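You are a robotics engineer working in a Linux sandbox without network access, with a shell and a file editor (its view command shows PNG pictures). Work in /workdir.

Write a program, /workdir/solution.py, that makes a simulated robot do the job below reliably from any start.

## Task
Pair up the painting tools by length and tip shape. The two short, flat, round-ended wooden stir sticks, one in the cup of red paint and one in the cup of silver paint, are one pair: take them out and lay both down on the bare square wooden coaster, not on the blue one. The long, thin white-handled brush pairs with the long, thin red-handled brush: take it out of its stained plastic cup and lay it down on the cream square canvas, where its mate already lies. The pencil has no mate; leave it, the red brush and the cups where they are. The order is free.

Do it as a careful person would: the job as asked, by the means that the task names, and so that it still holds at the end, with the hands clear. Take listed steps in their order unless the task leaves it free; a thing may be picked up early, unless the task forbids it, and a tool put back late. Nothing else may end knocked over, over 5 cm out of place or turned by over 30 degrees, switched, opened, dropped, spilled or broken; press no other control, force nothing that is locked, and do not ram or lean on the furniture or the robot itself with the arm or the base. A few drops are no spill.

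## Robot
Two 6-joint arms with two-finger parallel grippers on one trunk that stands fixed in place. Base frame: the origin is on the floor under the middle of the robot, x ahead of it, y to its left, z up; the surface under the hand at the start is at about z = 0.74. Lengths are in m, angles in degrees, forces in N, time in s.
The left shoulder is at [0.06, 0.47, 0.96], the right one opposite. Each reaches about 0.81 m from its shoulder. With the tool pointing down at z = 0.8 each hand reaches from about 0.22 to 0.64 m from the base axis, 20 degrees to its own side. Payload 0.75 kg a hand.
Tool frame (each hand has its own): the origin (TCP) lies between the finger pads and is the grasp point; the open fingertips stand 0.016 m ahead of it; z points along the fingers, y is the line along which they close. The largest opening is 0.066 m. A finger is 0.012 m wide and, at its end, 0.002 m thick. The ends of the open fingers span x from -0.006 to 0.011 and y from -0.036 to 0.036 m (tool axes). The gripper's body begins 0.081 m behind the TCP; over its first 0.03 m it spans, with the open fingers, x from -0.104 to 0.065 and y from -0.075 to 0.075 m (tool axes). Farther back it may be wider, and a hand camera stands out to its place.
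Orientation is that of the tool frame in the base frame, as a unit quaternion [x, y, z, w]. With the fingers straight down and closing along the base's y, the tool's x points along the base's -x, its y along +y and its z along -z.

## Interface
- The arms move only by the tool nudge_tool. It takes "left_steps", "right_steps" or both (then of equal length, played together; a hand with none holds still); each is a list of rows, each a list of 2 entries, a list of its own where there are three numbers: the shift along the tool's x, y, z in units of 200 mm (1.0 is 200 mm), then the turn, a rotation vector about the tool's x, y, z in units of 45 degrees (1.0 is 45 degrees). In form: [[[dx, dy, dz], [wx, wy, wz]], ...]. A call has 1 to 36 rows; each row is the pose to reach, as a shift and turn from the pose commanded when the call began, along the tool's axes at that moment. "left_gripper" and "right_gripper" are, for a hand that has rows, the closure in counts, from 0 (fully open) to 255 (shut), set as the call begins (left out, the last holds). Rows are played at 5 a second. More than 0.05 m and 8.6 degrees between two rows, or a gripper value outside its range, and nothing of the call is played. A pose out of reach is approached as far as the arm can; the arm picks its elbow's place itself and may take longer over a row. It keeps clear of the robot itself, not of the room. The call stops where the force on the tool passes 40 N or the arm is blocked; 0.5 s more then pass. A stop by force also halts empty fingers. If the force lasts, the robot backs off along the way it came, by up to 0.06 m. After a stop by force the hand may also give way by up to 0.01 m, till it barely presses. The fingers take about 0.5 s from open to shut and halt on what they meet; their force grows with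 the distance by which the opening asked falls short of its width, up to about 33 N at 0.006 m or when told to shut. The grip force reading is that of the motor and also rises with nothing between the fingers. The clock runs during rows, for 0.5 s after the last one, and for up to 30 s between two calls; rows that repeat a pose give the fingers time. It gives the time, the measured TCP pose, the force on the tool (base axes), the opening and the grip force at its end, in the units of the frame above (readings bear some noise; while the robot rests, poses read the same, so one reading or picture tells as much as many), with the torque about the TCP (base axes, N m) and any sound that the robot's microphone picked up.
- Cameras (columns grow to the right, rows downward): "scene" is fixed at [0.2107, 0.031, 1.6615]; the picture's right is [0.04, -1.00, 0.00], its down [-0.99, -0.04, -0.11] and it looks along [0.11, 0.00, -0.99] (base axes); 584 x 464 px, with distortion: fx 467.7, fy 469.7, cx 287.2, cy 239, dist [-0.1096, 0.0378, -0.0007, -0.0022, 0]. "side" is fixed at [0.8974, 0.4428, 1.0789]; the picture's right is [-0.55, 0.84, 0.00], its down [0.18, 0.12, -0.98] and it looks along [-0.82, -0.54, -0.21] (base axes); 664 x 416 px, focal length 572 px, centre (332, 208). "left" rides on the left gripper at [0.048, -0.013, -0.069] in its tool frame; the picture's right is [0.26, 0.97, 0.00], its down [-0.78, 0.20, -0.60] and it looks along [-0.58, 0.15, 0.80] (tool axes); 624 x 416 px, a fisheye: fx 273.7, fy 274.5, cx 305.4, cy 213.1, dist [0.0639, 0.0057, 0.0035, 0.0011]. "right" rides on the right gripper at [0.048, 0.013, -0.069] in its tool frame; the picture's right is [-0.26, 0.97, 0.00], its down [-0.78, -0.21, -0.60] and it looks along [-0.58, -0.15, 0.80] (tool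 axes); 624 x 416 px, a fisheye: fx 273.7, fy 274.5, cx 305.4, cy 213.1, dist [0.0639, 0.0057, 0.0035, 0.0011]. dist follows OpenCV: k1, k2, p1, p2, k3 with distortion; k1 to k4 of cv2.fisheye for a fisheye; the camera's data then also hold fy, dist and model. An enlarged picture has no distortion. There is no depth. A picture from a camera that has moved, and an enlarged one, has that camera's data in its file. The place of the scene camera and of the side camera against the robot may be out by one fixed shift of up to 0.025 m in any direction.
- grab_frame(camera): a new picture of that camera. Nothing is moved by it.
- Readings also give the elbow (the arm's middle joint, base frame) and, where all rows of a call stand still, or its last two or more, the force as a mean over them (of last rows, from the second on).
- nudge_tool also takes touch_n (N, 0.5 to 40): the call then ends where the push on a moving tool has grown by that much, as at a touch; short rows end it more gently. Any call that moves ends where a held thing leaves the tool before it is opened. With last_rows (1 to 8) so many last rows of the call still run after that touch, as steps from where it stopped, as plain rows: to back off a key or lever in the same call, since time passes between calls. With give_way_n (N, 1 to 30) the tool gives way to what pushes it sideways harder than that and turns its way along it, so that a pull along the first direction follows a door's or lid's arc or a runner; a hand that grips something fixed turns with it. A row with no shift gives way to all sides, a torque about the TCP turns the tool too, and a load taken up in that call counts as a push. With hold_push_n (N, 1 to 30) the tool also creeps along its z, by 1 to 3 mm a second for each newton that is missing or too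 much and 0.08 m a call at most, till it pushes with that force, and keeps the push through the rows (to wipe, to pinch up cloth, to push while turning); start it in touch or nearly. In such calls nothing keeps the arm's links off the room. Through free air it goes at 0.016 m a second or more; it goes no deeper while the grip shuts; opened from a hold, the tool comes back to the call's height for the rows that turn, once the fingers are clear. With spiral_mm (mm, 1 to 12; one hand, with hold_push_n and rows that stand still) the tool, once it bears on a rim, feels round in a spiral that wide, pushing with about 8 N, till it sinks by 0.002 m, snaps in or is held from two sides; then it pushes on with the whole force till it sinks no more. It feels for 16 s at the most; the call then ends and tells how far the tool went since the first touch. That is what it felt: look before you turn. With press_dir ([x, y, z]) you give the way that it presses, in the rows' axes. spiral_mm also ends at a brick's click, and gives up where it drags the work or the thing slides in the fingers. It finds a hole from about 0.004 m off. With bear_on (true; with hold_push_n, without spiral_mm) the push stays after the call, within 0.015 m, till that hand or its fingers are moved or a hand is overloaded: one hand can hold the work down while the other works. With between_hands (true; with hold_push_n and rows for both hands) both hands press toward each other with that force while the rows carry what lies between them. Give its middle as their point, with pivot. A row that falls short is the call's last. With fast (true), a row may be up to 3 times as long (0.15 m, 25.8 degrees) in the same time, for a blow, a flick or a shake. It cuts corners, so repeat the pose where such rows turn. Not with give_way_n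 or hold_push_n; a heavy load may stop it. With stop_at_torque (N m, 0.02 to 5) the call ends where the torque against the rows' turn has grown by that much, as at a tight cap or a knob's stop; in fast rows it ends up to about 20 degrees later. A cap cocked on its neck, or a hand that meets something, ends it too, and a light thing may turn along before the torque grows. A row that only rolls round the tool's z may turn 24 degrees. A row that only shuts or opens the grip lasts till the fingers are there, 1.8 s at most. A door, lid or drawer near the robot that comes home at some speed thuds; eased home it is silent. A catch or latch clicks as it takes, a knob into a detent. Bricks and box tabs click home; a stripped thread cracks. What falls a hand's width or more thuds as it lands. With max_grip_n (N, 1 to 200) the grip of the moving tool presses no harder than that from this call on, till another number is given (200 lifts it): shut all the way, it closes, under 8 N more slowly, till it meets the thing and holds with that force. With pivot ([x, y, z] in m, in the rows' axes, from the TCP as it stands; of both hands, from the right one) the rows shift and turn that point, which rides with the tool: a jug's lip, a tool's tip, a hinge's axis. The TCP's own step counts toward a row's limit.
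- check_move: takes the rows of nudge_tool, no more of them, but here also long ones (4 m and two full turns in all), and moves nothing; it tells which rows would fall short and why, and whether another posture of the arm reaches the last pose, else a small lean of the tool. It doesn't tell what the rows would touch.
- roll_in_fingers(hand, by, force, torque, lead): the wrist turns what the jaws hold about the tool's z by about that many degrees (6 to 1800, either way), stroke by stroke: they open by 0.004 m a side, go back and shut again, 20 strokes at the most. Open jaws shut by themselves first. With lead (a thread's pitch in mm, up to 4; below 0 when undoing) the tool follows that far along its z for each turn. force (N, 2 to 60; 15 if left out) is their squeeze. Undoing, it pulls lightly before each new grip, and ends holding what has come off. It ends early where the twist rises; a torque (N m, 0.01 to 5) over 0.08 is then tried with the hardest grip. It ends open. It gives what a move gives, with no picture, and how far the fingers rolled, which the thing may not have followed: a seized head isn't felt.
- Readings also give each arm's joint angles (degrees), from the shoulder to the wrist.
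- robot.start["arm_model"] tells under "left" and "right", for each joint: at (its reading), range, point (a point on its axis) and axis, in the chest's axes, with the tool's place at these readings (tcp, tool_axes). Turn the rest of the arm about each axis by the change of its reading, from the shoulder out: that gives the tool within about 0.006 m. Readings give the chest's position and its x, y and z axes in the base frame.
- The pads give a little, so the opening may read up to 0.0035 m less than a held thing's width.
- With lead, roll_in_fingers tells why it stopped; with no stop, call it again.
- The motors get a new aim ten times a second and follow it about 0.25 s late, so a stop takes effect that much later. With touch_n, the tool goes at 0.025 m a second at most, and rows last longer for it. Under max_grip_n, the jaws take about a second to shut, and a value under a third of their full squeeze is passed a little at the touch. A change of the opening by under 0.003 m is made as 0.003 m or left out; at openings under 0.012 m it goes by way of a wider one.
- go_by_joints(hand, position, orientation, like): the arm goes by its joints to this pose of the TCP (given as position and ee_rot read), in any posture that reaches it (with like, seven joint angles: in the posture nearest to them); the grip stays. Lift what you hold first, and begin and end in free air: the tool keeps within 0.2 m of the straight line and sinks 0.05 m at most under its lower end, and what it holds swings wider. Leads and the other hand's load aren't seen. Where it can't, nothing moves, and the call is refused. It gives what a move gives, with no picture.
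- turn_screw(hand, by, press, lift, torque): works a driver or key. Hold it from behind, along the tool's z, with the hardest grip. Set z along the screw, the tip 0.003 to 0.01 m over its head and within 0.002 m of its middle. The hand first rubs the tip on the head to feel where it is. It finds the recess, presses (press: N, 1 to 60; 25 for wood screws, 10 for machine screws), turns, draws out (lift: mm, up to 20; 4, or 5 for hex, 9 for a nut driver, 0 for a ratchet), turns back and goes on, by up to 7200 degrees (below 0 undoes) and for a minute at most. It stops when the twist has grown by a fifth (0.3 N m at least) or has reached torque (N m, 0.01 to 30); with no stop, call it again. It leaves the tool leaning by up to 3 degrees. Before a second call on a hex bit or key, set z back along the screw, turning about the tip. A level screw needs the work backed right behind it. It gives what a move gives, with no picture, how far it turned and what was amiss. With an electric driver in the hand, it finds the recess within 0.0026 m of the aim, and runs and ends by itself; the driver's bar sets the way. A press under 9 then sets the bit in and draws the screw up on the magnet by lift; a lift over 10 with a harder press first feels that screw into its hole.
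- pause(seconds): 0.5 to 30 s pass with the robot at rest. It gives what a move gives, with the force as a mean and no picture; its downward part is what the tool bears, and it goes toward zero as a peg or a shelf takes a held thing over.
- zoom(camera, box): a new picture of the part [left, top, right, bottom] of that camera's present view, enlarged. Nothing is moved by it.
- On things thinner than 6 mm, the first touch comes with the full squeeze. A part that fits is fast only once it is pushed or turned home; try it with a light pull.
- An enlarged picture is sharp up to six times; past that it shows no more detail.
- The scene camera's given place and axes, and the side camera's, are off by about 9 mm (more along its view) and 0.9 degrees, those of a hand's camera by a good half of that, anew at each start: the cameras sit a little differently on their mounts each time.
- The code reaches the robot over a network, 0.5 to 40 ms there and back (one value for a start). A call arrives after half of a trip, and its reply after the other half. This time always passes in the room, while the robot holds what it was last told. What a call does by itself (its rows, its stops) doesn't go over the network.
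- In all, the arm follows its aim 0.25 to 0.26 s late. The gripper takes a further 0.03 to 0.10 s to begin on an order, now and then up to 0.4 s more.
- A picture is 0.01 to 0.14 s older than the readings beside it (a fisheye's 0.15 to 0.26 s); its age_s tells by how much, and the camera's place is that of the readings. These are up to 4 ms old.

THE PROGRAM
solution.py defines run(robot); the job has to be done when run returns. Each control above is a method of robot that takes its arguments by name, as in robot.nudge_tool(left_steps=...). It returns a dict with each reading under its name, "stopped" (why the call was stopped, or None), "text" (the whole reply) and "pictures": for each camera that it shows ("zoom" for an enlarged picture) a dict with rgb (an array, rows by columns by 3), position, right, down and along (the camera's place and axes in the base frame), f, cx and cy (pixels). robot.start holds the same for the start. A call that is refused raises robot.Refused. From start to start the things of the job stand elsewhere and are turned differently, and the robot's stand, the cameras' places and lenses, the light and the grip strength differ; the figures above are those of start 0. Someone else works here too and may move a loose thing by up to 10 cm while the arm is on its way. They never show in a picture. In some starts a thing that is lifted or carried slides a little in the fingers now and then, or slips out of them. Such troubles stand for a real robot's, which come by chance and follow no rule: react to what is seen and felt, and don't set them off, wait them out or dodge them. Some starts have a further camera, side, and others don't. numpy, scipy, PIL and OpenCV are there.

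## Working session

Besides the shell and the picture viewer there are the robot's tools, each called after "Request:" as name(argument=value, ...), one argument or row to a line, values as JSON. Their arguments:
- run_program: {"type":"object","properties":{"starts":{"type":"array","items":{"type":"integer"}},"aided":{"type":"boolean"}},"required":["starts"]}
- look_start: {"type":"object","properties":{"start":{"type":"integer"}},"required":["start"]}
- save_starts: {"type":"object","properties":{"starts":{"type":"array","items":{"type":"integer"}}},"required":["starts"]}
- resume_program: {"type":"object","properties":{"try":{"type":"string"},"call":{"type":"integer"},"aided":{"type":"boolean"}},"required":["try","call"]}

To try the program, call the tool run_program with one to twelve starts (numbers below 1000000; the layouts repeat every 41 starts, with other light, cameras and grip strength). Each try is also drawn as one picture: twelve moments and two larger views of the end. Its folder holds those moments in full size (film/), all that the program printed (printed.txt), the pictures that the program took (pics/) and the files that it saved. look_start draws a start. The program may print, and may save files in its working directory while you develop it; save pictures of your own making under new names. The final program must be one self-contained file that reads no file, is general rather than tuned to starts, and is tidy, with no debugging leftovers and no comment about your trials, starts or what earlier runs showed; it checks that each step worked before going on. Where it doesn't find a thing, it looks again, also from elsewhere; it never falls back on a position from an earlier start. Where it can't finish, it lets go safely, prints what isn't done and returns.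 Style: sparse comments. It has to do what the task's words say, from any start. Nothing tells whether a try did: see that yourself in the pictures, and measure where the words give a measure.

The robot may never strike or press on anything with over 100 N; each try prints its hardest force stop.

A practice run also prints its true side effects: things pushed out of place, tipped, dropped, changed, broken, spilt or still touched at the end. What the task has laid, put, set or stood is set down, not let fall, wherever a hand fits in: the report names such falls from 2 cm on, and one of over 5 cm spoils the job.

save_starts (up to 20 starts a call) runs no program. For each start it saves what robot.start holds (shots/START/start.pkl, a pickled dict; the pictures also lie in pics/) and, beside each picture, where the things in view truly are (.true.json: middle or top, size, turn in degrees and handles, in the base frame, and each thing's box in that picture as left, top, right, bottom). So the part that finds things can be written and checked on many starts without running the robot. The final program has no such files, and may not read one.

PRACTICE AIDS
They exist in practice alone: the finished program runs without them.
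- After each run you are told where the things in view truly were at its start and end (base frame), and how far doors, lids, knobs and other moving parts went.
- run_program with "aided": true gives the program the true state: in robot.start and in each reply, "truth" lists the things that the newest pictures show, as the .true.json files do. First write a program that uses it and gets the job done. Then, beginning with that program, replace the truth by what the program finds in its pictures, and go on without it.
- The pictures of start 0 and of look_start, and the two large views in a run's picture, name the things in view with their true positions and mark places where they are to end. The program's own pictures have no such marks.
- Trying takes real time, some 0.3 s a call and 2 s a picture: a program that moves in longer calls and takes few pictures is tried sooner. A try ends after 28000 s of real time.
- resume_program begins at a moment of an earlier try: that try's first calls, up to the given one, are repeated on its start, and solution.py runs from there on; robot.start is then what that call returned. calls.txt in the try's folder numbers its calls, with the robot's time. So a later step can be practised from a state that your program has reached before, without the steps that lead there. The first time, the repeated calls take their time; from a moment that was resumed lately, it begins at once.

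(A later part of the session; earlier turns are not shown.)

```bash
cd /workdir && sed -n 1,560p solution.py
```

```text
"""Lays the two stir sticks on the wooden coaster and the white brush on the canvas."""
import contextlib
import copy
from collections import namedtuple
from functools import lru_cache, partial
from itertools import chain, product
from operator import itemgetter

import cv2
import numpy as np
from scipy import ndimage
from scipy.spatial import cKDTree
from scipy.spatial.transform import Rotation

UP = np.array([0.0, 0.0, 1.0])
TABLE = 0.74
OPEN = 0.066
FINGER_TIP = 0.016


def unit(v):
    v = np.asarray(v, float)
    return v / np.maximum(np.linalg.norm(v, axis=-1, keepdims=True), 1e-12)


def heading(degrees):
    a = np.radians(degrees)
    return np.stack([np.cos(a), np.sin(a), 0.0 * a], -1)


def bearing(v):
    return float(np.degrees(np.arctan2(v[1], v[0])))


def wrap(degrees, period=360.0):
    return (degrees + period / 2) % period - period / 2


def turn(vector):
    return Rotation.from_rotvec(vector).as_matrix()


def turn_vector(matrix):
    return Rotation.from_matrix(matrix).as_rotvec()


def levelling(normal):
    """The smallest turn that sets normal upright."""
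    axis = np.cross(normal, UP)
    return turn(unit(axis) * np.arctan2(np.linalg.norm(axis), normal[2]))


def lattice(xs, ys, zs):
    return np.array([(x, y, z) for x in xs for y in ys for z in zs])


def main_axis(points):
    return np.linalg.svd((points - points.mean(0)) * [1, 1, 0], full_matrices=False)[2][0]


def ramp(value, zero, one):
    return np.clip((value - zero) / (one - zero), 0.0, 1.0)


def tool_axes(azimuth, tilt):
    """Fingers down, the hand facing azimuth, then swung forward by tilt."""
    f, t = heading(azimuth), np.radians(tilt)
    z = f * np.sin(t) - UP * np.cos(t)
    x = -f * np.cos(t) - UP * np.sin(t)
    return np.column_stack([x, np.cross(z, x), z])


class View:
    """A picture with its camera model."""

    def __init__(self, picture):
        self.rgb = np.asarray(picture["rgb"], np.float32)
        self.h, self.w = self.rgb.shape[:2]
        self.origin = np.array(picture["position"], float)
        u, _, vt = np.linalg.svd(np.column_stack([picture[k] for k in ("right", "down", "along")]))
        self.axes = u @ vt
        self.f = np.array([picture["f"], picture.get("fy", picture["f"])], float)
        self.c = np.array([picture["cx"], picture["cy"]], float)
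        self.fisheye = picture.get("model") == "fisheye"
        self.dist = None if picture.get("dist") is None else np.array(picture["dist"], float)

    def project(self, points):
        q = (np.asarray(points, float) - self.origin) @ self.axes
        k = self.dist
        if self.fisheye:
            r = np.maximum(np.hypot(q[..., 0], q[..., 1]), 1e-9)
            a = np.arctan2(r, q[..., 2])
            s = np.minimum(a * a, 3.0)
            xy = q[..., :2] * (a * (1 + s * (k[0] + s * (k[1] + s * (k[2] + s * k[3])))) / r)[..., None]
        else:
            xy = q[..., :2] / np.maximum(q[..., 2:], 1e-4)
            if k is not None:
                x, y = xy[..., 0], xy[..., 1]
                s = np.minimum(x * x + y * y, 2.0)
                g = 1 + s * (k[0] + s * (k[1] + s * k[4]))
                xy = np.stack([x * g + 2 * k[2] * x * y + k[3] * (s + 2 * x * x),
                               y * g + k[2] * (s + 2 * y * y) + 2 * k[3] * x * y], -1)
        return xy * self.f + self.c

    def at_height(self, point, z):
        """Where the line of sight through point meets the level z."""
        return self.origin + (point - self.origin) * (z - self.origin[2]) / (point[2] - self.origin[2])

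    def inside(self, pixels, margin=1.0):
        x, y = pixels[..., 0], pixels[..., 1]
        return (x >= margin) & (y >= margin) & (x <= self.w - 1 - margin) & (y <= self.h - 1 - margin)


def sample(image, pixels):
    shape = pixels.shape[:-1]
    flat = np.clip(pixels.reshape(-1, 2), -1e4, 1e4).astype(np.float32)
    count = len(flat)
    flat = np.resize(flat, (-(-count // 512), 512, 2))
    out = cv2.remap(image, flat, None, cv2.INTER_LINEAR, borderMode=cv2.BORDER_REPLICATE)
    return out.reshape((-1,) + image.shape[2:])[:count].reshape(shape + image.shape[2:])


class Reach:
    """Closed-form joint angles of one arm, elbow up."""

    def __init__(self, model, chest):
        points = np.array(model["point"], float) + chest
        self.shoulder = points[1]
        upper, fore = points[3] - points[1], points[5] - points[3]
        self.upper, self.fore = np.linalg.norm(upper), np.linalg.norm(fore)
        self.span = self.upper + self.fore - 0.004
        self.hand = np.linalg.norm(np.array(model["tcp"]) + chest - points[5])
        self.crank = model["at"][3] - np.degrees(np.arccos(unit(upper) @ unit(fore)))
        self.limits = np.array(model["range"], float)[[1, 3, 4, 5, 6]]

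    def solve(self, p, axes):
        """Gives the joint angles from the shoulder's pitch on, the elbow and the wrist."""
        wrist = p - self.hand * axes[:, 2]
        w = wrist - self.shoulder
        cosine = (w @ w - self.upper ** 2 - self.fore ** 2) / (2 * self.upper * self.fore)
        bend = np.arccos(np.clip(cosine, -1, 1))
        a1 = np.arctan2(np.hypot(w[0], w[1]), w[2]) - np.arctan2(
            self.fore * np.sin(bend), self.upper + self.fore * np.cos(bend))
        out = unit([w[0], w[1], 0.0])
        side = np.array([-out[1], out[0], 0.0])
        along = out * np.sin(a1 + bend) + UP * np.cos(a1 + bend)
        under = out * np.cos(a1 + bend) - UP * np.sin(a1 + bend)
        z = axes[:, 2]
        twist = np.arctan2(z @ side, z @ under)
        hinge = side * np.cos(twist) - under * np.sin(twist)
        angles = np.degrees([a1, bend, twist, np.arccos(np.clip(z @ along, -1, 1)),
                             np.arctan2(hinge @ axes[:, 0], hinge @ axes[:, 1])])
        angles += [-self.crank, self.crank, 0, 0, 0]
        return angles, self.shoulder + self.upper * (out * np.sin(a1) + UP * np.cos(a1)), wrist

    def margin(self, q, wrist):
        """Degrees left to the nearest joint limit or straight wrist; 1.5 mm of reach count as one."""
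        room = np.minimum(q - self.limits[:, 0], self.limits[:, 1] - q)
        return min(room[0] * 2, *room[1:], q[3] - 4, 1 + (self.span - np.linalg.norm(wrist - self.shoulder)) / 0.0015)

    def ease(self, p, axes):
        """Draws a pose in toward the shoulder, at its height, until it is within reach."""
        w = p - self.hand * axes[:, 2] - self.shoulder
        farthest = np.sqrt(max(self.span ** 2 - w[2] ** 2, 0.01))
        up, out, _ = self.upper * heading(self.limits[0, 1] + self.crank - 0.5)
        if w[2] < up * self.span / self.upper:
            farthest = min(farthest, out + np.sqrt(max(self.fore ** 2 - (w[2] - up) ** 2, 0.0)))
        return p - unit(w * [1, 1, 0]) * max(np.hypot(w[0], w[1]) - farthest, 0.0), axes

    def split(self, p, axes):
        """Orientation as a swing from straight down and a heading counted from the arm's plane."""
        z = axes[:, 2]
        swing = np.cross(-UP, z)
        swing = unit(swing) * np.arctan2(np.linalg.norm(swing), -z[2])
        facing = bearing(-(turn(-swing) @ axes)[:, 0])
        plane = bearing(p - self.hand * z - self.shoulder)
        return swing, plane + wrap(facing - plane)

    def path(self, p0, axes0, p1, axes1, step=0.03, angle=7.0):
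        s0, h0 = self.split(p0, axes0)
        s1, h1 = self.split(p1, axes1)
        if np.linalg.norm(turn_vector(axes0.T @ axes1)) < 0.3:
            h1 = h0 + wrap(h1 - h0)
        swept = abs(h1 - h0) + np.degrees(np.linalg.norm(s1 - s0))
        n = int(max(1, np.ceil(np.linalg.norm(p1 - p0) / step), np.ceil(swept / angle)))
        return [(p0 + (p1 - p0) * t, turn(s0 + (s1 - s0) * t) @ tool_axes(h0 + (h1 - h0) * t, 0))
                for t in np.arange(1, n + 1) / n]


def balanced(rgb):
    """Colours relative to the white table cover."""
    pixels = rgb[::3, ::3].reshape(-1, 3)
    dim = pixels.min(1)
    bright = pixels[dim >= 0.75 * np.percentile(dim, 93)]
    return (rgb / np.maximum(np.median(bright, 0), 1.0)).astype(np.float32)


def tints(image):
    """Brightness, red over green and green over blue."""
    total = image.sum(-1) / 3 + 0.05
    return image.mean(-1), (image[..., 0] - image[..., 1]) / total, (image[..., 1] - image[..., 2]) / total


def wooden(image):
    light, red, yellow = tints(image)
    brown = (ramp(red + yellow, 0.12, 0.22) * ramp(yellow - 0.35 * red, 0.0, 0.06)
             * ramp(red - 0.15 * yellow, -0.02, 0.03) * ramp(light, 0.12, 0.22))
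    overexposed = ramp(image[..., 0], 0.95, 0.99) * ramp(yellow, 0.04, 0.1)
    return np.maximum(brown, overexposed)


def tan(image):
    """Wood, even where glare washes it out."""
    light, red, yellow = tints(image)
    washed = ramp(red + yellow, 0.06, 0.12) * ramp(yellow - 0.35 * red, -0.01, 0.015) * ramp(light, 0.6, 0.75)
    return np.maximum(wooden(image), washed)


def reddish(image):
    light, red, yellow = tints(image)
    return ramp(red - np.abs(yellow), 0.15, 0.45) * ramp(light, 0.04, 0.1)


def neutral(image):
    _, red, yellow = tints(image)
    return ramp(np.abs(red) + np.abs(yellow), 0.26, 0.14)


def pale(image):
    return neutral(image) * ramp(image.mean(-1), 0.45, 0.65)


def silvery(image):
    light, red, yellow = tints(image)
    dull_or_blue = np.maximum(ramp(light, 0.92, 0.8), ramp(red + yellow, -0.03, -0.08))
    return neutral(image) * dull_or_blue * ramp(light, 0.12, 0.22) * ramp(red + yellow, 0.2, 0.08)


def sooty(image):
    return ramp(image.max(-1), 0.7, 0.4) * (1 - reddish(image))


def purple(image):
    _, red, yellow = tints(image)
    return ramp(np.minimum(red, -yellow), 0.0, 0.08) * (1 - reddish(image))


def grain_of(gx, gy, faint):
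    """Edge directions as doubled angles, with strong and weak edges counting alike."""
    xx, yy, xy = (gx ** 2).sum(2), (gy ** 2).sum(2), (gx * gy).sum(2)
    return np.dstack([xx - yy, 2 * xy]) / (xx + yy + faint ** 2)[..., None]


def grain_along(tangents):
    return np.stack([tangents[..., 1] ** 2 - tangents[..., 0] ** 2, -2 * tangents[..., 0] * tangents[..., 1]], -1)


class Edges:
    """The edges of a view, and outlines fitted to them."""

    def __init__(self, view, hidden=None, faint=0.022):
        self.view, self.faint = view, faint
        self.sharp = balanced(view.rgb)
        self.image = cv2.GaussianBlur(self.sharp, (0, 0), 1.0)
        self.hidden = np.zeros((view.h, view.w), np.float32) if hidden is None else hidden.astype(np.float32)
        self.gx = cv2.Sobel(self.image, cv2.CV_32F, 1, 0) / 8
        self.gy = cv2.Sobel(self.image, cv2.CV_32F, 0, 1) / 8
        self.grain = grain_of(self.gx, self.gy, faint) * (1 - self.hidden)[..., None]
        self.changed = np.ones_like(self.hidden)

    def trace(self, points, tangents):
        p = self.view.project(points)
        return p, unit(self.view.project(points + 2e-4 * tangents) - p)

    def open_at(self, p):
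        return self.view.inside(p, 3) & (sample(self.hidden, p) < 0.05)

    def shows(self, colour, points):
        """How much of what is seen at these points has this colour."""
        p = self.view.project(points)
        return share(np.where(self.open_at(p), colour(sample(self.image, p)), np.nan))

    def roughness(self, colour, points):
        """How speckled the picture is at those points that have this colour."""
        p = self.view.project(points)
        p = p[self.open_at(p) & (colour(sample(self.image, p)) > 0.5)]
        slopes = np.hypot(*(np.linalg.norm(sample(g, p), axis=-1) for g in (self.gx, self.gy))) if len(p) else 0.0
        return float(np.median(slopes))

    def glares(self, points):
        """Where the picture is so overexposed that a white thing has no edge."""
        return sample(self.view.rgb, self.view.project(points)).min(-1) > 246

    def scan(self, shape, seeds, anchor, radius, keep=5, step=3):
        """Slides each seed across the picture. Gives the best seeds with their shifts."""
        view = self.view
        scale = view.f[0] / ((anchor - view.origin) @ view.axes[:, 2])
        n = int(np.clip(radius * scale, step, 240) / step)
        pad = 2 * n * step + step
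        grain = np.pad(cv2.GaussianBlur(self.grain, (0, 0), step * 0.8), ((pad, pad), (pad, pad), (0, 0)))
        scores = np.zeros((len(seeds), 2 * n + 1, 2 * n + 1), np.float32)
        for score, x in zip(scores, seeds):
            points, tangents, weights = shape(x, view.origin)
            p, t = self.trace(points, tangents)
            near = view.inside(p, -n * step)
            for (u, v), (a, b) in zip(np.rint(p[near]).astype(int) + pad, (grain_along(t) * weights[:, None])[near]):
                patch = grain[v - n * step:v + n * step + 1:step, u - n * step:u + n * step + 1:step]
                score += patch[..., 0] * a + patch[..., 1] * b
        best, which = scores.max(0), scores.argmax(0)
        rows, cols = np.nonzero(best == ndimage.maximum_filter(best, 5))
        return [(np.array(seeds[which[rows[k], cols[k]]], float),
                 view.axes[:, :2] @ [cols[k] - n, rows[k] - n] * step / scale)
                for k in np.argsort(-best[rows, cols])[:keep]]

    def rank(self, points, tangents, weights):
        """Scores many placements of one outline at once."""
        p, t = self.trace(points, tangents)
        match = (sample(cv2.GaussianBlur(self.grain, (0, 0), 2.5), p) * grain_along(t)).sum(-1)
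        return (match * self.view.inside(p)) @ weights

    def nearest(self, p, t, radius):
        normal = np.column_stack([-t[:, 1], t[:, 0]])
        offsets = np.arange(-radius - 0.5, radius + 0.6, 0.5)
        line = p[:, None] + normal[:, None] * offsets[:, None]
        slope = sum(sample(self.gx, line + k * t[:, None]) * normal[:, None, :1]
                    + sample(self.gy, line + k * t[:, None]) * normal[:, None, 1:] for k in (-2.0, 0.0, 2.0)) / 3
        size = np.linalg.norm(slope, axis=2)
        before, here, after = size[:, :-2], size[:, 1:-1], size[:, 2:]
        merit = (here >= before) * (here > after) * here / (here + 2 * self.faint)
        i, k = np.arange(len(p)), (merit * np.exp(-0.6 * (offsets[1:-1] / radius) ** 2)).argmax(1)
        fine = 0.25 * (before[i, k] - after[i, k]) / np.minimum(before[i, k] - 2 * here[i, k] + after[i, k], -1e-9)
        return normal, offsets[1:-1][k] + np.clip(fine, -0.5, 0.5), ramp(merit[i, k], 0.12, 0.4)

    def refine(self, shape, x, spread, radii=(9, 6, 4, 3, 2.5, 2.5)):
        """Gives the fitted parameters, a score and how well each point lies on an edge (nan if hidden)."""
        x, eye = np.array(x, float), self.view.origin
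        for radius in radii:
            points, tangents, weights = shape(x, eye)
            p, t = self.trace(points, tangents)
            normal, offset, trust = self.nearest(p, t, radius)
            trust = trust * weights * self.open_at(p)
            jacobian = np.column_stack([((self.view.project(shape(x + d, eye)[0]) - p) * normal).sum(1) / 0.01
                                        for d in np.diag(spread * 0.01)])
            move, soft = np.zeros(len(x)), max(0.8, radius / 3.5)
            for k in range(4):
                miss = offset - jacobian @ move
                w = trust / (1 + (miss / soft) ** 2 * (k > 0)) / (2.0 * soft) ** 2
                move = np.linalg.solve(jacobian.T @ (w[:, None] * jacobian) + np.eye(len(x)),
                                       jacobian.T @ (w * offset) - x / spread)
            x = x + move * spread
        points, tangents, weights = shape(x, eye)
        p, t = self.trace(points, tangents)
        _, offset, trust = self.nearest(p, t, 3.0)
        support = np.where(self.open_at(p), trust * np.exp(-0.5 * (offset / 1.5) ** 2), np.nan)
        return x, float(np.nansum(support * weights) - 0.5 * np.sum((x / spread) ** 2)), support


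def share(support):
    seen = np.isfinite(support)
    return float(support[seen].mean()) if seen.sum() >= 4 else 0.0


Surface = namedtuple("Surface", "name side top colour roughness")
COASTER = Surface("wooden coaster", 0.095, TABLE + 0.006, wooden, 0.02)
CANVAS = Surface("canvas", 0.2, TABLE + 0.036, pale, np.inf)

Cup = namedtuple("Cup", "radius height bead")
PAPER_CUP, PLASTIC_CUP = Cup(0.028, 0.055, 0.001), Cup(0.027, 0.06, 0.001)


class Stick:
    """The build of a tool, measured from its clean end, and how it leans in a cup."""

    flat, length, half_thick, rolls = True, 0.114, 0.001, (0.0, np.pi / 2)
    profile = ([0.0, 0.114], [0.00475, 0.00475])
    cup, tilt, middle, in_view = PAPER_CUP, 36.0, (0.0175, 0.051), 0.058
    grip, spacing, goal = 0.02, 0.026, COASTER
    clean, marked = np.linspace(0.004, 0.05, 12), np.linspace(0.08, 0.108, 12)

    def __init__(self, name, handle, mark, paint):
        self.name, self.handle, self.mark, self.paint = name, handle, mark, paint

    def outline(self, tip, axes, eye, length):
        """axes: x from the clean end toward the other, y across, z out of the upper face."""
        ends = [(tip, -1.0)] + ([(tip + axes[:, 0] * self.length, 1.0)] if length >= self.length and self.flat else [])
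        s = np.linspace(0.005, min(length, self.length - 0.005), int(length / 0.0025))
        half, wide = np.interp(s, *self.profile)[:, None], self.profile[1][0]
        spine = tip + s[:, None] * axes[:, 0]
        across = axes[:, 1] if self.flat else unit(np.cross(eye - tip, axes[:, 0]))
        points = [spine + across * half, spine - across * half]
        tangents = [np.tile(axes[:, 0], (2 * len(s), 1))]
        outward = [np.tile(across, (len(s), 1)), np.tile(-across, (len(s), 1))]
        a = np.radians(np.linspace(-66, 66, 7))[:, None]
        for end, sign in ends:
            out, deep = (sign * axes[:, 0], 0.0045) if self.flat else (unit(np.cross(eye - tip, across)), wide)
            points.append(end - sign * axes[:, 0] * deep + out * deep * np.cos(a) + across * wide * np.sin(a))
            tangents.append(unit(across * wide * np.cos(a) - out * deep * np.sin(a)))
            outward.append(out * wide * np.cos(a) + across * deep * np.sin(a))
        points, outward = np.vstack(points), np.vstack(outward)
        if self.flat:
            sight = unit(eye - points)
            lean = -(sight * unit(outward)).sum(1) * np.sign(sight @ axes[:, 2])
            points = points + np.clip(lean * 30, -1, 1)[:, None] * self.half_thick * axes[:, 2]
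        return points, np.vstack(tangents), np.r_[np.ones(2 * len(s)), np.full(len(points) - 2 * len(s), 2.0)]


class Brush(Stick):
    flat, length, half_thick, rolls = False, 0.16, 0.004, (0.0,)
    profile = ([0.0, 0.01, 0.03, 0.05, 0.07, 0.09, 0.094, 0.148, 0.16],
               [0.0024, 0.0029, 0.0035, 0.0039, 0.004, 0.004, 0.0038, 0.0033, 0.001])
    cup, tilt, middle, in_view = PLASTIC_CUP, 30.0, (0.0253, 0.074), 0.116
    grip, spacing, goal = 0.05, 0.042, CANVAS
    clean, marked = np.linspace(0.008, 0.08, 12), np.r_[np.linspace(0.096, 0.114, 7), np.linspace(0.146, 0.153, 4)]


TOOLS = (Brush("white brush", pale, sooty, purple),
         Stick("silver stir stick", tan, silvery, sooty),
         Stick("red stir stick", tan, reddish, reddish))


class Rod:
    """Where a tool is: its clean end, its axes, its roll from them, and the middle of its cup's rim, if any."""

    def __init__(self, tool, tip, axes, roll=0.0, rim=None, upright=np.eye(3)):
        self.tool, self.tip, self.axes, self.roll, self.rim, self.upright = tool, tip, axes, roll, rim, upright
        self.standing = rim is not None
        self.middle = self.at(tool.length / 2)

    @staticmethod
    def through(tool, middle, azimuth, slope, roll=0.0, rim=None):
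        axes = turn(UP * np.radians(azimuth)) @ turn([0.0, np.radians(slope), 0.0])
        return Rod(tool, middle - axes[:, 0] * tool.length / 2, axes, roll, rim)

    @staticmethod
    def between(tool, tip, end):
        return Rod.through(tool, (tip + end) / 2, bearing(end - tip), np.degrees(np.arcsin(unit(tip - end)[2])))

    @staticmethod
    def leaning(tool, place, azimuth, roll=0.0):
        foot = np.r_[place[:2], TABLE]
        middle = foot - heading(azimuth) * tool.middle[0] + UP * tool.middle[1]
        return Rod.through(tool, middle, azimuth, 90 - tool.tilt, roll, foot + UP * tool.cup.height)

    def at(self, distance):
        return self.tip + np.multiply.outer(distance, self.axes[:, 0])

    def spine(self):
        return self.at(np.linspace(0, self.tool.length, 17))

    def extent(self):
        if not self.standing:
            return self.spine()
        return np.vstack([self.tip, self.rim + heading(np.arange(0, 360, 45)) * self.tool.cup.radius])

    def moved(self, x):
        pivot, spin = self.rim if self.standing else self.middle, turn(x[3:6])
        return Rod(self.tool, pivot + x[:3] + spin @ (self.tip - pivot), spin @ self.axes,
                   wrap(self.roll + x[6], np.pi), pivot + x[:3] if self.standing else None, spin @ self.upright)

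    def outline(self, eye):
        length = self.tool.in_view if self.standing else self.tool.length
        return self.tool.outline(self.tip, self.axes @ turn([self.roll, 0.0, 0.0]), eye, length)

    def shape(self, x, eye):
        rod = self.moved(x)
        points, tangents, weights = rod.outline(eye)
        if rod.standing:
            ring, along, ones = rim_outline(rod.rim + x[7:10], rod.upright, rod.tool.cup, x[10:12], eye)
            return np.vstack([points, ring]), np.vstack([tangents, along]), np.r_[weights, ones / 2]
        return points, tangents, weights

    def likeness(self, edges):
        """How well the colours along it suit the tool."""
        clean = edges.shows(self.tool.handle, self.at(self.tool.clean))
        marked = self.tool.marked[self.tool.marked < (self.tool.in_view if self.standing else np.inf)]
        if not len(marked):
            return clean
        return min(clean, edges.shows(self.tool.mark, self.at(marked)), 1 - self.stray_red(edges))

    def stray_red(self, edges):
        """Red where the tool has none, on it or past its painted end, marks the red brush."""
        line = self.spine()
        if self.tool.mark is reddish:
            line = self.at(np.r_[self.tool.clean, self.tool.length + np.linspace(0.006, 0.02, 6)])
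        return float(ramp(edges.shows(reddish, line), 0.08, 0.24))

    def runs_along(self, other):
        return (not self.standing and not other.standing and abs(self.axes[:, 0] @ other.axes[:, 0]) > 0.97
                and np.linalg.norm((other.spine() - self.middle)[:, :2], axis=1).min() < 0.025)


RIM_POINTS = 72


def rim_outline(centre, axes, cup, oval, eye):
    a = np.linspace(0, 2 * np.pi, RIM_POINTS // 2, endpoint=False)[:, None]
    ring = centre + (axes[:, 0] * np.cos(a) + axes[:, 1] * np.sin(a)) * (
        cup.radius + oval[0] * np.cos(2 * a) + oval[1] * np.sin(2 * a))
    along = axes[:, 1] * np.cos(a) - axes[:, 0] * np.sin(a)
    out = unit(np.cross(along, eye - ring)) * cup.bead
    return np.vstack([ring + out, ring - out]), np.vstack([along, along]), np.ones(RIM_POINTS)


def locate_rod(edges, rod, spread, angles):
    """Fits a tool, with its cup's rim, near where it is expected. Gives it and the support for the fit.

    A stick that has rolled in its cup is upset: it may show any roll, and sits less exactly on the rim.
    """
    eye, tool, angles = edges.view.origin, rod.tool, np.radians(np.broadcast_to(angles, 3))
    radius, upset = 2.2 * spread[0] + 0.1 * angles[0], abs(rod.roll) > 0.5
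    spread = np.r_[spread, angles, 1.0 if upset else 0.12 if tool.flat else 1e-3]
    starts = []
    if rod.standing:
        spread = np.r_[spread, [0.0045 if upset else 0.0015] * 3, 0.001, 0.001]
        spins = np.random.default_rng(0).normal(0, 1.3, (4000, 3)) * angles
        spins[:, 2] = wrap(spins[:, 2], 2 * np.pi)
        turns = Rotation.from_rotvec(spins).as_matrix().transpose(0, 2, 1)

        def rim(x, _):
            return rim_outline(rod.rim + x[:3], rod.upright, tool.cup, x[3:], eye)

        seeds = [np.r_[unit(rod.rim - eye) * d, 0, 0] for d in np.linspace(-0.7, 0.7, 7) * radius]
        for x, shift in edges.scan(rim, seeds, rod.rim, radius, keep=4):
            x[:3] += shift
            x = edges.refine(rim, x, np.r_[spread[:3] + 0.05 * angles[0], 0.001, 0.001], (6, 4, 3))[0]
            for roll in np.arange(-4, 4) * np.pi / 8 if upset else (0.0,):
                points, tangents, weights = rod.moved(np.r_[np.zeros(6), roll]).outline(eye)
                scores = edges.rank(rod.rim + x[:3] + (points - rod.rim) @ turns, tangents @ turns, weights)
                for k in np.argsort(0.3 * ((spins / angles) ** 2).sum(1) - scores)[:1 if upset else 2]:
                    oval = turn(-2 * UP * spins[k, 2])[:2, :2] @ x[3:]
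                    starts.append(np.r_[x[:3], spins[k], roll, np.zeros(3), oval])
    else:
        seeds = [np.r_[unit(rod.middle - eye) * d * spread[2], rod.axes[:, 1] * b * angles[0] + UP * a * angles[2], 0]
                 for d in (-1.5, 0.0, 1.5) for a in np.linspace(-2, 2, 9) for b in (-1.2, 0.0, 1.2)]
        for x, shift in edges.scan(rod.shape, seeds, rod.middle, radius, keep=8):
            x[:3] += shift
            starts.append(x)

    def merit(fit):
        return fit[1] + 25 * rod.moved(fit[0]).likeness(edges)

    best = max((edges.refine(rod.shape, x, spread) for x in starts), key=merit)
    if not rod.standing:
        # A lying tool's shadow has much the same outline, so the places to either side are tried too.
        across = np.r_[unit(np.cross(rod.moved(best[0]).axes[:, 0], eye - rod.middle)), np.zeros(4)]
        starts = [best[0] + across * d for d in (-0.009, -0.005, 0.005, 0.009)] + [np.zeros(7)]
        best = max([best] + [edges.refine(rod.shape, x, spread, (5, 4, 3, 2.5)) for x in starts], key=merit)
    x, _, support = best
    if rod.standing and tool.handle is pale:
        washed = edges.glares(rod.shape(x, eye)[0]) & (support < 0.5)
        support[np.flatnonzero(washed[:-RIM_POINTS])] = np.nan
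    if rod.standing:
        return rod.moved(x), min(share(support[:-RIM_POINTS]), 1.6 * share(support[-RIM_POINTS:]))
    ends = share(support[-14:]) + 0.15 if tool.flat else 1.0
    return rod.moved(x), min(share(support), ends, 1 - rod.moved(x).stray_red(edges))


class Square:
    """The coaster or the canvas, by the middle of its top."""
```

```bash
cd /workdir && sed -n 560,1100p solution.py
```

```text
    def __init__(self, surface, centre, axes, marks=None):
        self.surface, self.centre, self.axes, self.marks = surface, centre, axes, marks or {}

    def place(self, local):
        return self.centre + local @ self.axes.T

    def local(self, points):
        return (points - self.centre) @ self.axes

    def covers(self, points, border=0.0):
        return np.abs(self.local(points)[..., :2]).max(-1) < self.surface.side / 2 + border

    def spread(self, part, count=7):
        steps = np.linspace(-0.5, 0.5, count) * part * self.surface.side
        return self.place(lattice(steps, steps, (0.0,)))

    def load(self):
        """Points along the marked brush, which runs on past its marks at both ends."""
        local = np.vstack([*self.marks.values(), np.zeros((0, 3))])[::4]
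        if len(local) > 2:
            local = np.vstack([local + main_axis(local) * d for d in (-0.05, 0.0, 0.05)])
        return self.place(local)

    def looks_right(self, edges, colour):
        inner = self.spread(0.8, 11)
        return edges.shows(colour, inner) > 0.55 and edges.roughness(colour, inner) < self.surface.roughness

    def moved(self, x):
        return Square(self.surface, self.centre + x[:3], turn(x[3:6]) @ self.axes, self.marks)

    def sides(self):
        outward = np.repeat(heading(np.arange(0, 360, 90)), 20, 0) @ self.axes.T
        tangents = np.cross(self.axes[:, 2], outward)
        steps = np.tile(np.linspace(-0.46, 0.46, 20), 4)[:, None]
        return self.centre + (outward / 2 + tangents * steps) * self.surface.side, tangents, outward

    def shape(self, x, eye):
        square = self.moved(x)
        points, tangents, outward = square.sides()
        facing = ((eye - self.centre) * outward).sum(1) > self.surface.side / 2
        drop = facing[:, None] * (self.surface.top - TABLE) * square.axes[:, 2]
        return points - drop, tangents, np.ones(len(points))


FINGER_SECTIONS = [(0.005, 0.002, FINGER_TIP), (0.009, 0.0065, 0.001), (0.013, 0.011, -0.014), (0.017, 0.02, -0.028),
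                   (0.021, 0.028, -0.042)]


def finger_hulls(gap):
    return np.array([np.vstack([lattice((-x, 0.0, x), side * (gap / 2 + np.array([0.0, y])), (z,))
                                for x, y, z in FINGER_SECTIONS]) for side in (-1, 1)])


def finger_mask(view, p, axes, gap):
    mask = np.zeros((view.h, view.w), np.uint8)
    for hull in finger_hulls(gap):
        pixels = np.clip(view.project(p + hull @ axes.T), -5e3, 5e3)
        cv2.fillConvexPoly(mask, cv2.convexHull(np.rint(pixels).astype(np.int32)), 1)
    return cv2.dilate(mask, np.ones((11, 11), np.uint8))


def fingertip_outline():
    points, tangents, y = [], [], OPEN / 2
    lines = (((0.005, y, FINGER_TIP), (-0.005, y, FINGER_TIP), 0.2, 5),
             ((0.005, y + 0.0008, FINGER_TIP), (0.0123, y + 0.01, -0.014), 0.05, 10),
             ((-0.005, y, FINGER_TIP), (-0.013, y + 0.0015, -0.014), 0.05, 10))
    for side in (-1, 1):
        for a, b, first, count in lines:
            a, b = np.multiply(a, (1, side, 1)), np.multiply(b, (1, side, 1))
            points += [a + (b - a) * t for t in np.linspace(first, 0.8, count)]
            tangents += [unit(b - a)] * count
    return np.array(points), np.array(tangents)


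def fit_mount(view, p, axes):
    """How a hand camera lies against its stated place, seen from the open fingers: a shift and a turn in tool axes."""
    points, tangents = fingertip_outline()
    eye = axes.T @ (view.origin - p)

    def shape(x, _):
        spin = turn(x[3:6])
        return p + ((points - eye - x[:3]) @ spin + eye) @ axes.T, tangents @ spin @ axes.T, np.ones(len(points))

    edges = Edges(view, faint=0.1)
    seeds = [np.r_[axes.T @ view.axes[:, 2] * d, np.zeros(3)] for d in np.arange(-0.021, 0.022, 0.003)]
    fits = []
    for x, shift in edges.scan(shape, seeds, p + axes[:, 2] * FINGER_TIP, 0.014, step=2):
        x[:3] -= axes.T @ shift
        fits.append(edges.refine(shape, x, np.repeat([0.006, 0.007], 3), (5, 4, 3, 2.5, 2.5)))
    x, _, support = max(fits, key=itemgetter(1))
    return x, min(share(half) for half in np.split(support, 2))


class Overhead:
    """A view redrawn as from straight above, true for things at the height of centre."""

    def __init__(self, edges, centre, reach, cell=0.0025):
        n = np.ceil(np.broadcast_to(reach, 2) / cell).astype(int)
        fine = np.dstack(np.mgrid[-2 * n[0]:2 * n[0] + 2, -2 * n[1]:2 * n[1] + 2, 0:1][..., 0])
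        points = centre + (fine - [0.5, 0.5, 0.0]) * cell / 2
        pixels = edges.view.project(points)
        size = (2 * n[1] + 1, 2 * n[0] + 1)
        self.cell, self.points = cell, cv2.resize(points, size, interpolation=cv2.INTER_AREA)
        self.image = cv2.resize(sample(edges.sharp, pixels), size, interpolation=cv2.INTER_AREA)
        self.changed = sample(edges.changed, pixels[::2, ::2])
        self.seen = cv2.erode(edges.open_at(pixels)[::2, ::2].astype(np.float32), np.ones((3, 3), np.uint8))
        gx, gy = (cv2.Sobel(self.image, cv2.CV_32F, *order) / 8 for order in ((0, 1), (1, 0)))
        self.grain = cv2.GaussianBlur(grain_of(gx, gy, 0.025) * self.seen[..., None], (0, 0), 0.8)

    def mean(self, field, offsets, weights=1.0):
        """For each cell, the mean of field at these offsets from it."""
        cells = np.rint(offsets[:, :2] / self.cell).astype(int)
        n = np.abs(cells).max()
        kernel = np.zeros((2 * n + 1, 2 * n + 1), np.float32)
        np.add.at(kernel, tuple((cells + n).T), weights / len(cells))
        return cv2.filter2D((field * self.seen).astype(np.float32), -1, kernel, borderType=cv2.BORDER_CONSTANT)

    def edged(self, offsets, tangents):
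        return sum(self.mean(self.grain[..., k], offsets, grain_along(tangents)[:, k]) for k in (0, 1))

    def peaks(self, score, azimuths, keep, apart):
        """The best places for a pattern, as (score, place, azimuth)."""
        best, which = np.full(self.seen.shape, -np.inf), np.zeros(self.seen.shape)
        for azimuth in azimuths:
            scores = score(azimuth)
            which[scores > best] = azimuth
            best = np.maximum(best, scores)
        rows, cols = np.nonzero(best == ndimage.maximum_filter(best, 2 * int(apart / self.cell) + 1))
        return [(best[rows[k], cols[k]], self.points[rows[k], cols[k]], which[rows[k], cols[k]])
                for k in np.argsort(-best[rows, cols])[:keep]]


WORK_MIDDLE, WORK_REACH = np.array([0.5, 0.0, 0.0]), (0.33, 0.62)


def workspace(frame, z):
    return Overhead(frame, WORK_MIDDLE + UP * z, WORK_REACH)


def guess_squares(top, surface, azimuths, keep):
    colour = surface.colour(top.image)
    brush = cv2.dilate(reddish(top.image), np.ones((5, 5), np.uint8))

    def score(azimuth):
        square = Square(surface, np.zeros(3), turn(UP * np.radians(azimuth)))
        points, tangents, outward = square.sides()
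        inner = top.mean(colour, square.spread(0.86, 15))
        if surface is COASTER:
            return top.edged(points, tangents) + 0.6 * inner - 0.4 * top.mean(colour, points + outward * 0.009)
        return top.edged(points, tangents) + 0.4 * inner + 0.2 * ramp(top.mean(brush, square.spread(0.9, 21)), 0, 0.02)

    return [(value, Square(surface, place, turn(UP * np.radians(azimuth))))
            for value, place, azimuth in top.peaks(score, azimuths, keep, 0.03)]


def fit_square(edges, square, spread, angle):
    """Gives the fitted square, and the support for each of its sides (0 where hidden)."""
    spread = np.r_[spread, np.radians([angle, angle, 5.0])]
    depths = [np.r_[unit(square.centre - edges.view.origin) * d * spread[2], np.zeros(3)] for d in (0.0, -1.0, 1.0)]
    x, _, support = max((edges.refine(square.shape, x, spread, (22, 14, 9, 6, 4, 3, 2.5)) for x in depths),
                        key=itemgetter(1))
    sides = np.array([share(side) for side in np.split(support, 4)])
    return square.moved(x), sides


def find_square(camera, frame, surface):
    """Gives the square and a close-up of it in which it lies at its true height."""
    best, found = 2.9, None
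    for value, guess in guess_squares(workspace(frame, surface.top), surface, np.arange(0, 90, 3.0), 5):
        if value < 0.5 or best > 3.4:
            break
        edges = camera.close_up(guess.spread(1.0, 2), 0.035)
        square, sides = fit_square(edges, guess, [0.008, 0.008, 0.015], camera.doubt)
        quality = sides.sum() + 2 * min(sides.min(), 0.25)
        if quality > best and square.looks_right(edges, surface.colour):
            best, found = quality, (square, edges)
    if not found:
        return None, None
    square, edges = found
    centre, level = edges.view.at_height(square.centre, surface.top), levelling(square.axes[:, 2])
    edges.view.origin = centre + level @ (edges.view.origin - square.centre)
    edges.view.axes = level @ edges.view.axes
    square = Square(surface, centre, level @ square.axes)
    if surface is CANVAS:
        square.marks = find_marks(edges, square)
    return square, edges


def refind_coaster(camera, coaster):
    """The coaster as a hand camera sees it from just above, levelled about the hand. Also gives that turn."""
    frame, p = camera.frame(), camera.hand.p
    azimuths, fits = bearing(coaster.axes[:, 0]) + np.arange(-44, 46, 4.0), []
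    for height in (-0.009, 0.0, 0.009, 0.018):
        for _, guess in guess_squares(Overhead(frame, coaster.centre + UP * height, 0.14, 0.002), COASTER, azimuths, 2):
            fitted, sides = fit_square(frame, guess, [0.008, 0.008, 0.008], camera.doubt)
            corner = np.minimum(sides, np.roll(sides, 1)).max()
            if corner > 0.45 and sides.sum() > 1.4 and fitted.looks_right(frame, tan):
                border = frame.shows(wooden, fitted.centre + 0.95 * (fitted.sides()[0] - fitted.centre))
                fits.append((sides.sum() + 1.5 * border - 20 * abs(fitted.centre[2] - coaster.centre[2]), fitted))
    if not fits:
        return None, None
    fitted = max(fits, key=itemgetter(0))[1]
    level = levelling(fitted.axes[:, 2])
    return Square(COASTER, p + level @ (fitted.centre - p), level @ fitted.axes, coaster.marks), level


def find_marks(edges, canvas):
    """The red and the black parts of the brush that lies on the canvas, in the canvas's axes."""
    top = Overhead(edges, canvas.centre + UP * 0.004, 0.14, 0.002)
    over = (top.seen > 0) & canvas.covers(top.points, -0.008)
    return {colour: canvas.local(top.points[over & (colour(top.image) > 0.6)]) for colour in (reddish, sooty)}


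def refind_canvas(camera, canvas):
    """From just above, the canvas's pale edges hardly show, so it is placed by the brush on it."""
    top = Overhead(camera.frame(), canvas.centre + UP * 0.004, 0.17, 0.002)
    matched = seen = np.zeros_like(top.seen)
    for colour, local in canvas.marks.items():
        if len(local):
            field = cv2.dilate(colour(top.image), np.ones((3, 3), np.uint8))
            matched = matched + top.mean(field - 0.7 * ndimage.uniform_filter(field, 15), local @ canvas.axes.T)
            seen = seen + top.mean(top.seen, local @ canvas.axes.T)
    distance = np.linalg.norm(top.points - canvas.centre, axis=2)
    cell = np.unravel_index(np.argmax(matched - 0.25 * seen - 2.0 * distance), distance.shape)
    if matched[cell] < max(0.12, 0.3 * seen[cell]):
        return None, None
    return Square(CANVAS, top.points[cell] - UP * 0.004, canvas.axes, canvas.marks), np.eye(3)


def find_cups(frame):
    """Round rims of a cup's size, each with how much it shows of every tool's paint."""
    top = workspace(frame, TABLE + PAPER_CUP.height)
    radial = heading(np.arange(0, 360, 5.0))
    rims = top.edged(np.vstack([radial * 0.024, radial * 0.027]), np.tile(np.cross(UP, radial), (2, 1)))
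    cups = []
    for value, place, _ in top.peaks(lambda _: rims, (0,), 20, 0.04):
        inside = place + np.vstack([radial * 0.008, radial * 0.016])
        cups.append((value, place, {tool: max(frame.shows(tool.paint, inside - UP * depth) for depth in (0.0, 0.045))
                                    for tool in TOOLS}))
    return cups


def rank_cups(cups, tool):
    scores = [(value + 0.6 * np.sqrt(paints[tool]) - 0.3 * (max(paints.values()) - paints[tool]), place)
              for value, place, paints in cups]
    return sorted(scores, key=itemgetter(0), reverse=True)


def seek_standing(camera, cups, tool):
    """Like the other searches, yields what might be the tool as (quality, rod)."""
    for _, place in rank_cups(cups, tool)[:4]:
        tips = np.array([Rod.leaning(tool, place, azimuth).tip for azimuth in range(0, 360, 45)])
        edges = camera.close_up(np.vstack([tips, place]), 0.012)
        for roll in tool.rolls:
            rod, support = locate_rod(edges, Rod.leaning(tool, place, 0.0, roll), [0.006, 0.006, 0.02],
                                      (camera.doubt + 1.0, camera.doubt + 1.0, 150.0))
            paint = edges.shows(tool.paint, rod.rim + heading(np.arange(0, 360, 10)) * 0.013) if tool.flat else 1.0
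            rim = edges.view.at_height(rod.rim, TABLE + tool.cup.height)
            yield (min(support * np.sqrt(rod.likeness(edges)), paint + 0.3),
                   Rod.leaning(tool, rim, bearing(rod.axes[:, 0]), roll))


def guess_lying(top, tool, keep):
    handle, mark = tool.handle(top.image), tool.mark(top.image)
    stray = reddish(top.image) * (tool.mark is not reddish)

    def score(azimuth):
        rod = Rod.through(tool, np.zeros(3), azimuth, 0.0)
        points, tangents, _ = rod.outline(UP)
        marked, side = rod.at(tool.marked), rod.axes[:, 1] * 0.0095
        contrast = top.mean(mark, np.vstack([marked, marked + side, marked - side]),
                            np.repeat([3.0, -1.5, -1.5], len(marked)))
        return ((top.edged(points, tangents) + 0.5 * contrast - 2 * top.mean(stray, rod.spine())).clip(min=0.0)
                * (0.2 + 0.8 * top.mean(handle, rod.at(tool.clean)))
                * (0.2 + 0.8 * ramp(top.mean(top.changed, rod.spine()), 0.1, 0.5)))

    guesses = top.peaks(score, np.arange(0, 360, 5.0), keep, 0.012)
    return [Rod.through(tool, place, azimuth, 0.0) for value, place, azimuth in guesses if value > 0.25]


def resting(view, rod, squares):
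    """The pose of a tool seen along these lines of sight: flat on a square or the table, or propped on a square."""
    tool, line = rod.tool, rod.at(np.linspace(0, rod.tool.length, 41))
    heights = np.full(2, TABLE + tool.half_thick)
    for square in squares:
        over = square.covers(np.array([view.at_height(point, square.surface.top) for point in line]))
        if over[20]:
            heights[:] = square.surface.top + tool.half_thick
            break
        if over.any():
            k = np.flatnonzero(over)
            end, run = (0, 40 - k[-1]) if k[0] < 20 else (1, k[0])
            heights[end] += (square.surface.top - TABLE) * 40 / run
    return Rod.between(tool, view.at_height(line[0], heights[0]), view.at_height(line[-1], heights[1]))


def judge_lying(edges, guess, squares, spread, angles):
    rod, support = locate_rod(edges, guess, spread, angles)
    return support * np.sqrt(rod.likeness(edges)), resting(edges.view, rod, squares)


def seek_laid(square, edges, tool, rolls):
    top = Overhead(edges, square.centre + UP * tool.half_thick, square.surface.side / 2 + 0.07, 0.0015)
    for roll, guess in product(rolls, guess_lying(top, tool, 3)):
        yield judge_lying(edges, Rod(tool, guess.tip, guess.axes, roll), [square], [0.003, 0.003, 0.004], 2.0)


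def seek_lying(camera, frame, tool, squares):
    for guess in guess_lying(workspace(frame, TABLE + 0.01), tool, 8):
        yield judge_lying(camera.close_up(guess.extent(), 0.03), guess, squares, [0.005, 0.005, 0.025], (6.0, 6.0, 3.0))


def likeliest(candidates):
    best, found = 0.62, None
    for quality, rod in candidates:
        if quality > best:
            best, found = quality, rod
        if best > 0.75:
            break
    return found


def find_clutter(frame):
    """Points where something other than the bare table shows: all of them, and those of bulky things."""
    top = workspace(frame, TABLE + 0.02)
    busy = ((pale(top.image) < 0.4) & (top.seen > 0)).astype(np.uint8)
    disc = cv2.getStructuringElement(cv2.MORPH_ELLIPSE, (9, 9))
    bulky = cv2.morphologyEx(cv2.morphologyEx(busy, cv2.MORPH_CLOSE, np.ones((3, 3), np.uint8)), cv2.MORPH_OPEN, disc)
    return top.points[(busy > 0) | (top.seen == 0)], top.points[bulky > 0]


class Camera:
    """The fixed camera, shifted to agree with what the hands have measured."""

    doubt = 1.0

    def __init__(self, robot, name):
        self.robot, self.name = robot, name
        self.lens = View(robot.start["pictures"][name])
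        self.shift = np.zeros(3)

    def stated(self):
        return copy.copy(self.lens)

    def corrected(self, view):
        view.origin = view.origin + self.shift
        return view

    def hidden(self, view):
        return None

    def edges(self, picture):
        view = self.corrected(View(picture))
        return Edges(view, self.hidden(view))

    def frame(self):
        return self.edges(self.robot.grab_frame(camera=self.name)["pictures"][self.name])

    def close_up(self, points, border):
        """An enlarged picture round these points."""
        view = self.corrected(self.stated())
        pixels = view.project(np.vstack([points + sign * border * view.axes[:, k] for sign in (-1, 1) for k in (0, 1)]))
        low, high, size = pixels.min(0), pixels.max(0), np.array([view.w, view.h])
        half = np.clip((high - low).max() / 2, view.w / 12, 190)
        middle = np.clip((low + high) / 2, half, size - half)
        box = [int(v) for v in np.r_[middle - half, middle + half]]
        return self.edges(self.robot.zoom(camera=self.name, box=box)["pictures"]["zoom"])


class HandCamera(Camera):
    """A hand's camera, placed where the fingers show it to be."""

    doubt = 4.0

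    def __init__(self, robot, hand):
        super().__init__(robot, hand.name)
        self.hand, self.mount, self.certainty = hand, np.zeros(6), 0.0
        self.seat = hand.axes.T @ (self.lens.origin - hand.p), hand.axes.T @ self.lens.axes

    def stated(self):
        view = copy.copy(self.lens)
        view.origin, view.axes = self.hand.p + self.hand.axes @ self.seat[0], self.hand.axes @ self.seat[1]
        return view

    def corrected(self, view):
        view.origin = view.origin + self.hand.axes @ self.mount[:3]
        view.axes = turn(self.hand.axes @ self.mount[3:]) @ view.axes
        return view

    def hidden(self, view):
        return finger_mask(view, self.hand.p, self.hand.axes, self.hand.gap)

    def calibrate(self):
        if self.certainty < 0.8 and self.hand.gap > OPEN - 0.002:
            view = View(self.robot.grab_frame(camera=self.name)["pictures"][self.name])
            mount, certainty = fit_mount(view, self.hand.p, self.hand.axes)
            if certainty > max(self.certainty, 0.55):
                self.mount, self.certainty = mount, certainty


class Layout:
    """What one survey of the table has found."""

    def __init__(self):
        self.squares, self.rods, self.cups = {}, {}, []
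        self.busy = self.bulky = np.zeros((0, 3))
        self.by_hand, self.unseen = set(), set()

    def add(self, rod):
        """Enters a tool; what it shows of red or black is no mark of the square under it."""
        self.rods[rod.tool] = rod
        line = cKDTree(rod.at(np.linspace(0, rod.tool.length, 40))[:, :2])
        for square in self.squares.values():
            square.marks = {colour: local[line.query(square.place(local)[:, :2])[0] > 0.007]
                            for colour, local in square.marks.items()}

    def recall(self, earlier):
        """The squares and the tools laid on them stay where they were while they are out of sight."""
        self.unseen = {tool for tool in earlier.rods if tool not in self.rods and earlier.done(tool)}
        self.by_hand |= earlier.by_hand - self.squares.keys() - self.rods.keys()
        self.squares = {**earlier.squares, **self.squares}
        self.rods.update({tool: earlier.rods[tool] for tool in self.unseen})

    def shift(self, by):
        """Moves all that the fixed camera has found."""
        for things in (self.squares, self.rods):
            things.update({key: things[key].moved(np.r_[by, np.zeros(4)]) for key in things.keys() - self.by_hand})
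        self.cups = [cup + by for cup in self.cups]
        self.busy, self.bulky = self.busy + by, self.bulky + by

    def knows(self, tool):
        return tool in self.rods and tool.goal in self.squares

    def done(self, tool):
        if not self.knows(tool) or self.rods[tool].standing:
            return False
        rod, square = self.rods[tool], self.squares[tool.goal]
        return square.covers(rod.middle, -0.012) and square.covers(rod.spine()).mean() > 0.55

    def company(self, tool):
        """Points of what already lies where this tool is to go."""
        square = self.squares[tool.goal]
        return np.vstack([square.load()] + [
            rod.spine() for other, rod in self.rods.items()
            if other is not tool and not rod.standing and square.covers(rod.spine(), 0.01).any()])


class Relief:
    """The heights of points as a grid, widened by so many cells level and so many more sloping."""

    CELL, CORNER, CELLS = 0.005, np.array([-0.2, -0.9]), (260, 360)

    def __init__(self, points, level, sloping):
        self.grid = np.full(self.CELLS, TABLE, np.float32)
        np.maximum.at(self.grid, self.cells(points), points[:, 2])
        for k in range(level + sloping):
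            kernel = cv2.getStructuringElement(cv2.MORPH_RECT if k % 2 else cv2.MORPH_CROSS, (3, 3))
            self.grid = np.maximum(self.grid, cv2.dilate(self.grid, kernel) - (0.0 if k < level else 0.015))

    def cells(self, points):
        cells = np.rint((points[:, :2] - self.CORNER) / self.CELL).astype(int)
        return tuple(np.clip(cells, 0, np.array(self.CELLS) - 1).T)

    def over(self, points):
        return points[:, 2] - self.grid[self.cells(points)]

    def room(self, points):
        return float(self.over(points).min())


class Terrain:
    """What stands on the table: closely, and widened for safety with unknown things taken as low or as tall."""

    def __init__(self, layout, without):
        known = [lattice(np.arange(-0.2, 0.17, 0.01), np.arange(-0.9, 0.9, 0.01), (0.835,))]
        for square in layout.squares.values():
            known += [square.spread(1.0, 45), square.load() + UP * 0.004]
        known += [rod.spine() + UP * tool.half_thick for tool, rod in layout.rods.items() if tool is not without]
        known += [np.r_[cup[:2], TABLE + PLASTIC_CUP.height] + heading(np.arange(0, 360, 10)) * radius
                  for cup in layout.cups for radius in (0.008, 0.018, 0.028)]
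        unknown = layout.bulky
        for square in layout.squares.values():
            unknown = unknown[~square.covers(unknown, 0.012)]
        for cup in layout.cups:
            unknown = unknown[np.linalg.norm(unknown[:, :2] - cup[:2], axis=1) > 0.05]
        low, tall = (np.vstack(known + [unknown * [1, 1, 0] + UP * (TABLE + height)]) for height in (0.036, 0.1))
        self.close, self.low, self.tall = Relief(low, 1, 0), Relief(low, 3, 4), Relief(tall, 3, 4)


HAND_BODY = np.vstack([
    lattice((-0.02, 0.02), (-0.03, 0.0, 0.03), (-0.045,)),
    lattice((-0.03, 0.03), np.linspace(-0.075, 0.075, 7), (-0.081, -0.111)),
    lattice((-0.104, -0.08, -0.055), (-0.03, 0.0, 0.03), (-0.081, -0.14)),
    lattice((0.045, 0.065), (-0.025, 0.0, 0.025), (-0.064, -0.085, -0.111)),
    lattice((-0.045, 0.045), (-0.04, 0.0, 0.04), (-0.15, -0.2))])
FINGER_ENDS = lattice((-0.005, 0.005), (-0.008, 0.008), (FINGER_TIP,))
NARROW, LOOSE = 0.028, 0.017
FINGERS = {gap: finger_hulls(gap).reshape(-1, 3) for gap in (NARROW, LOOSE)}
HOVER, SAG = 0.035, 0.02
STAND_OFF = 0.085


class Hold:
    """How a tool sits in the fingers: gripped so far from its clean end, at this angle to them and this far out.

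    With a skew, the fingers come down askew to a lying tool and turn it as they close.
    With a cant, they lean to one side. They come down with this gap.
    A stick that has rolled into being held by its faces is laid with the cant, so that it topples flat.
    """

    def __init__(self, tool, station, angle, depth, skew=0.0, cant=0.0, gap=NARROW, by_faces=False):
        self.tool, self.station, self.angle, self.depth = tool, station, angle, depth
        self.skew, self.cant, self.gap, self.by_faces = skew, cant, gap, by_faces
        a = np.radians(angle)
        along, across = np.array([-np.sin(a), 0.0, np.cos(a)]), np.array([0.0, np.sign(angle), 0.0])
        self.axes = np.column_stack([along, across, np.cross(along, across)])
        self.tip = np.array([0.0, 0.0, depth]) - along * station

    @staticmethod
    def of(rod, p, axes, by_faces):
        tip, along = axes.T @ (rod.tip - p), axes.T @ rod.axes[:, 0]
        station, angle = -tip[0] / along[0], np.degrees(np.arctan2(-along[0], along[2]))
        return Hold(rod.tool, station, angle, tip[2] + station * along[2], by_faces=by_faces)

    def ways_down(self):
        if not self.by_faces:
            return [self]
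        return [Hold(self.tool, self.station, self.angle, self.depth, cant=cant, by_faces=True) for cant in (25, -25)]

    def hand_for(self, rod, skew=0.0, cant=0.0):
        axes = turn(UP * np.radians(skew)) @ rod.axes @ turn([np.radians(cant), 0.0, 0.0]) @ self.axes.T
        return rod.at(self.station) - axes[:, 2] * self.depth, axes

    def taking(self, rod):
        return self.hand_for(rod, self.skew, self.cant + np.clip(np.degrees(rod.roll), -4.0, 4.0))

    def rod_in(self, p, axes):
        return Rod(self.tool, p + axes @ self.tip, axes @ self.axes)

    @lru_cache(maxsize=512)
```

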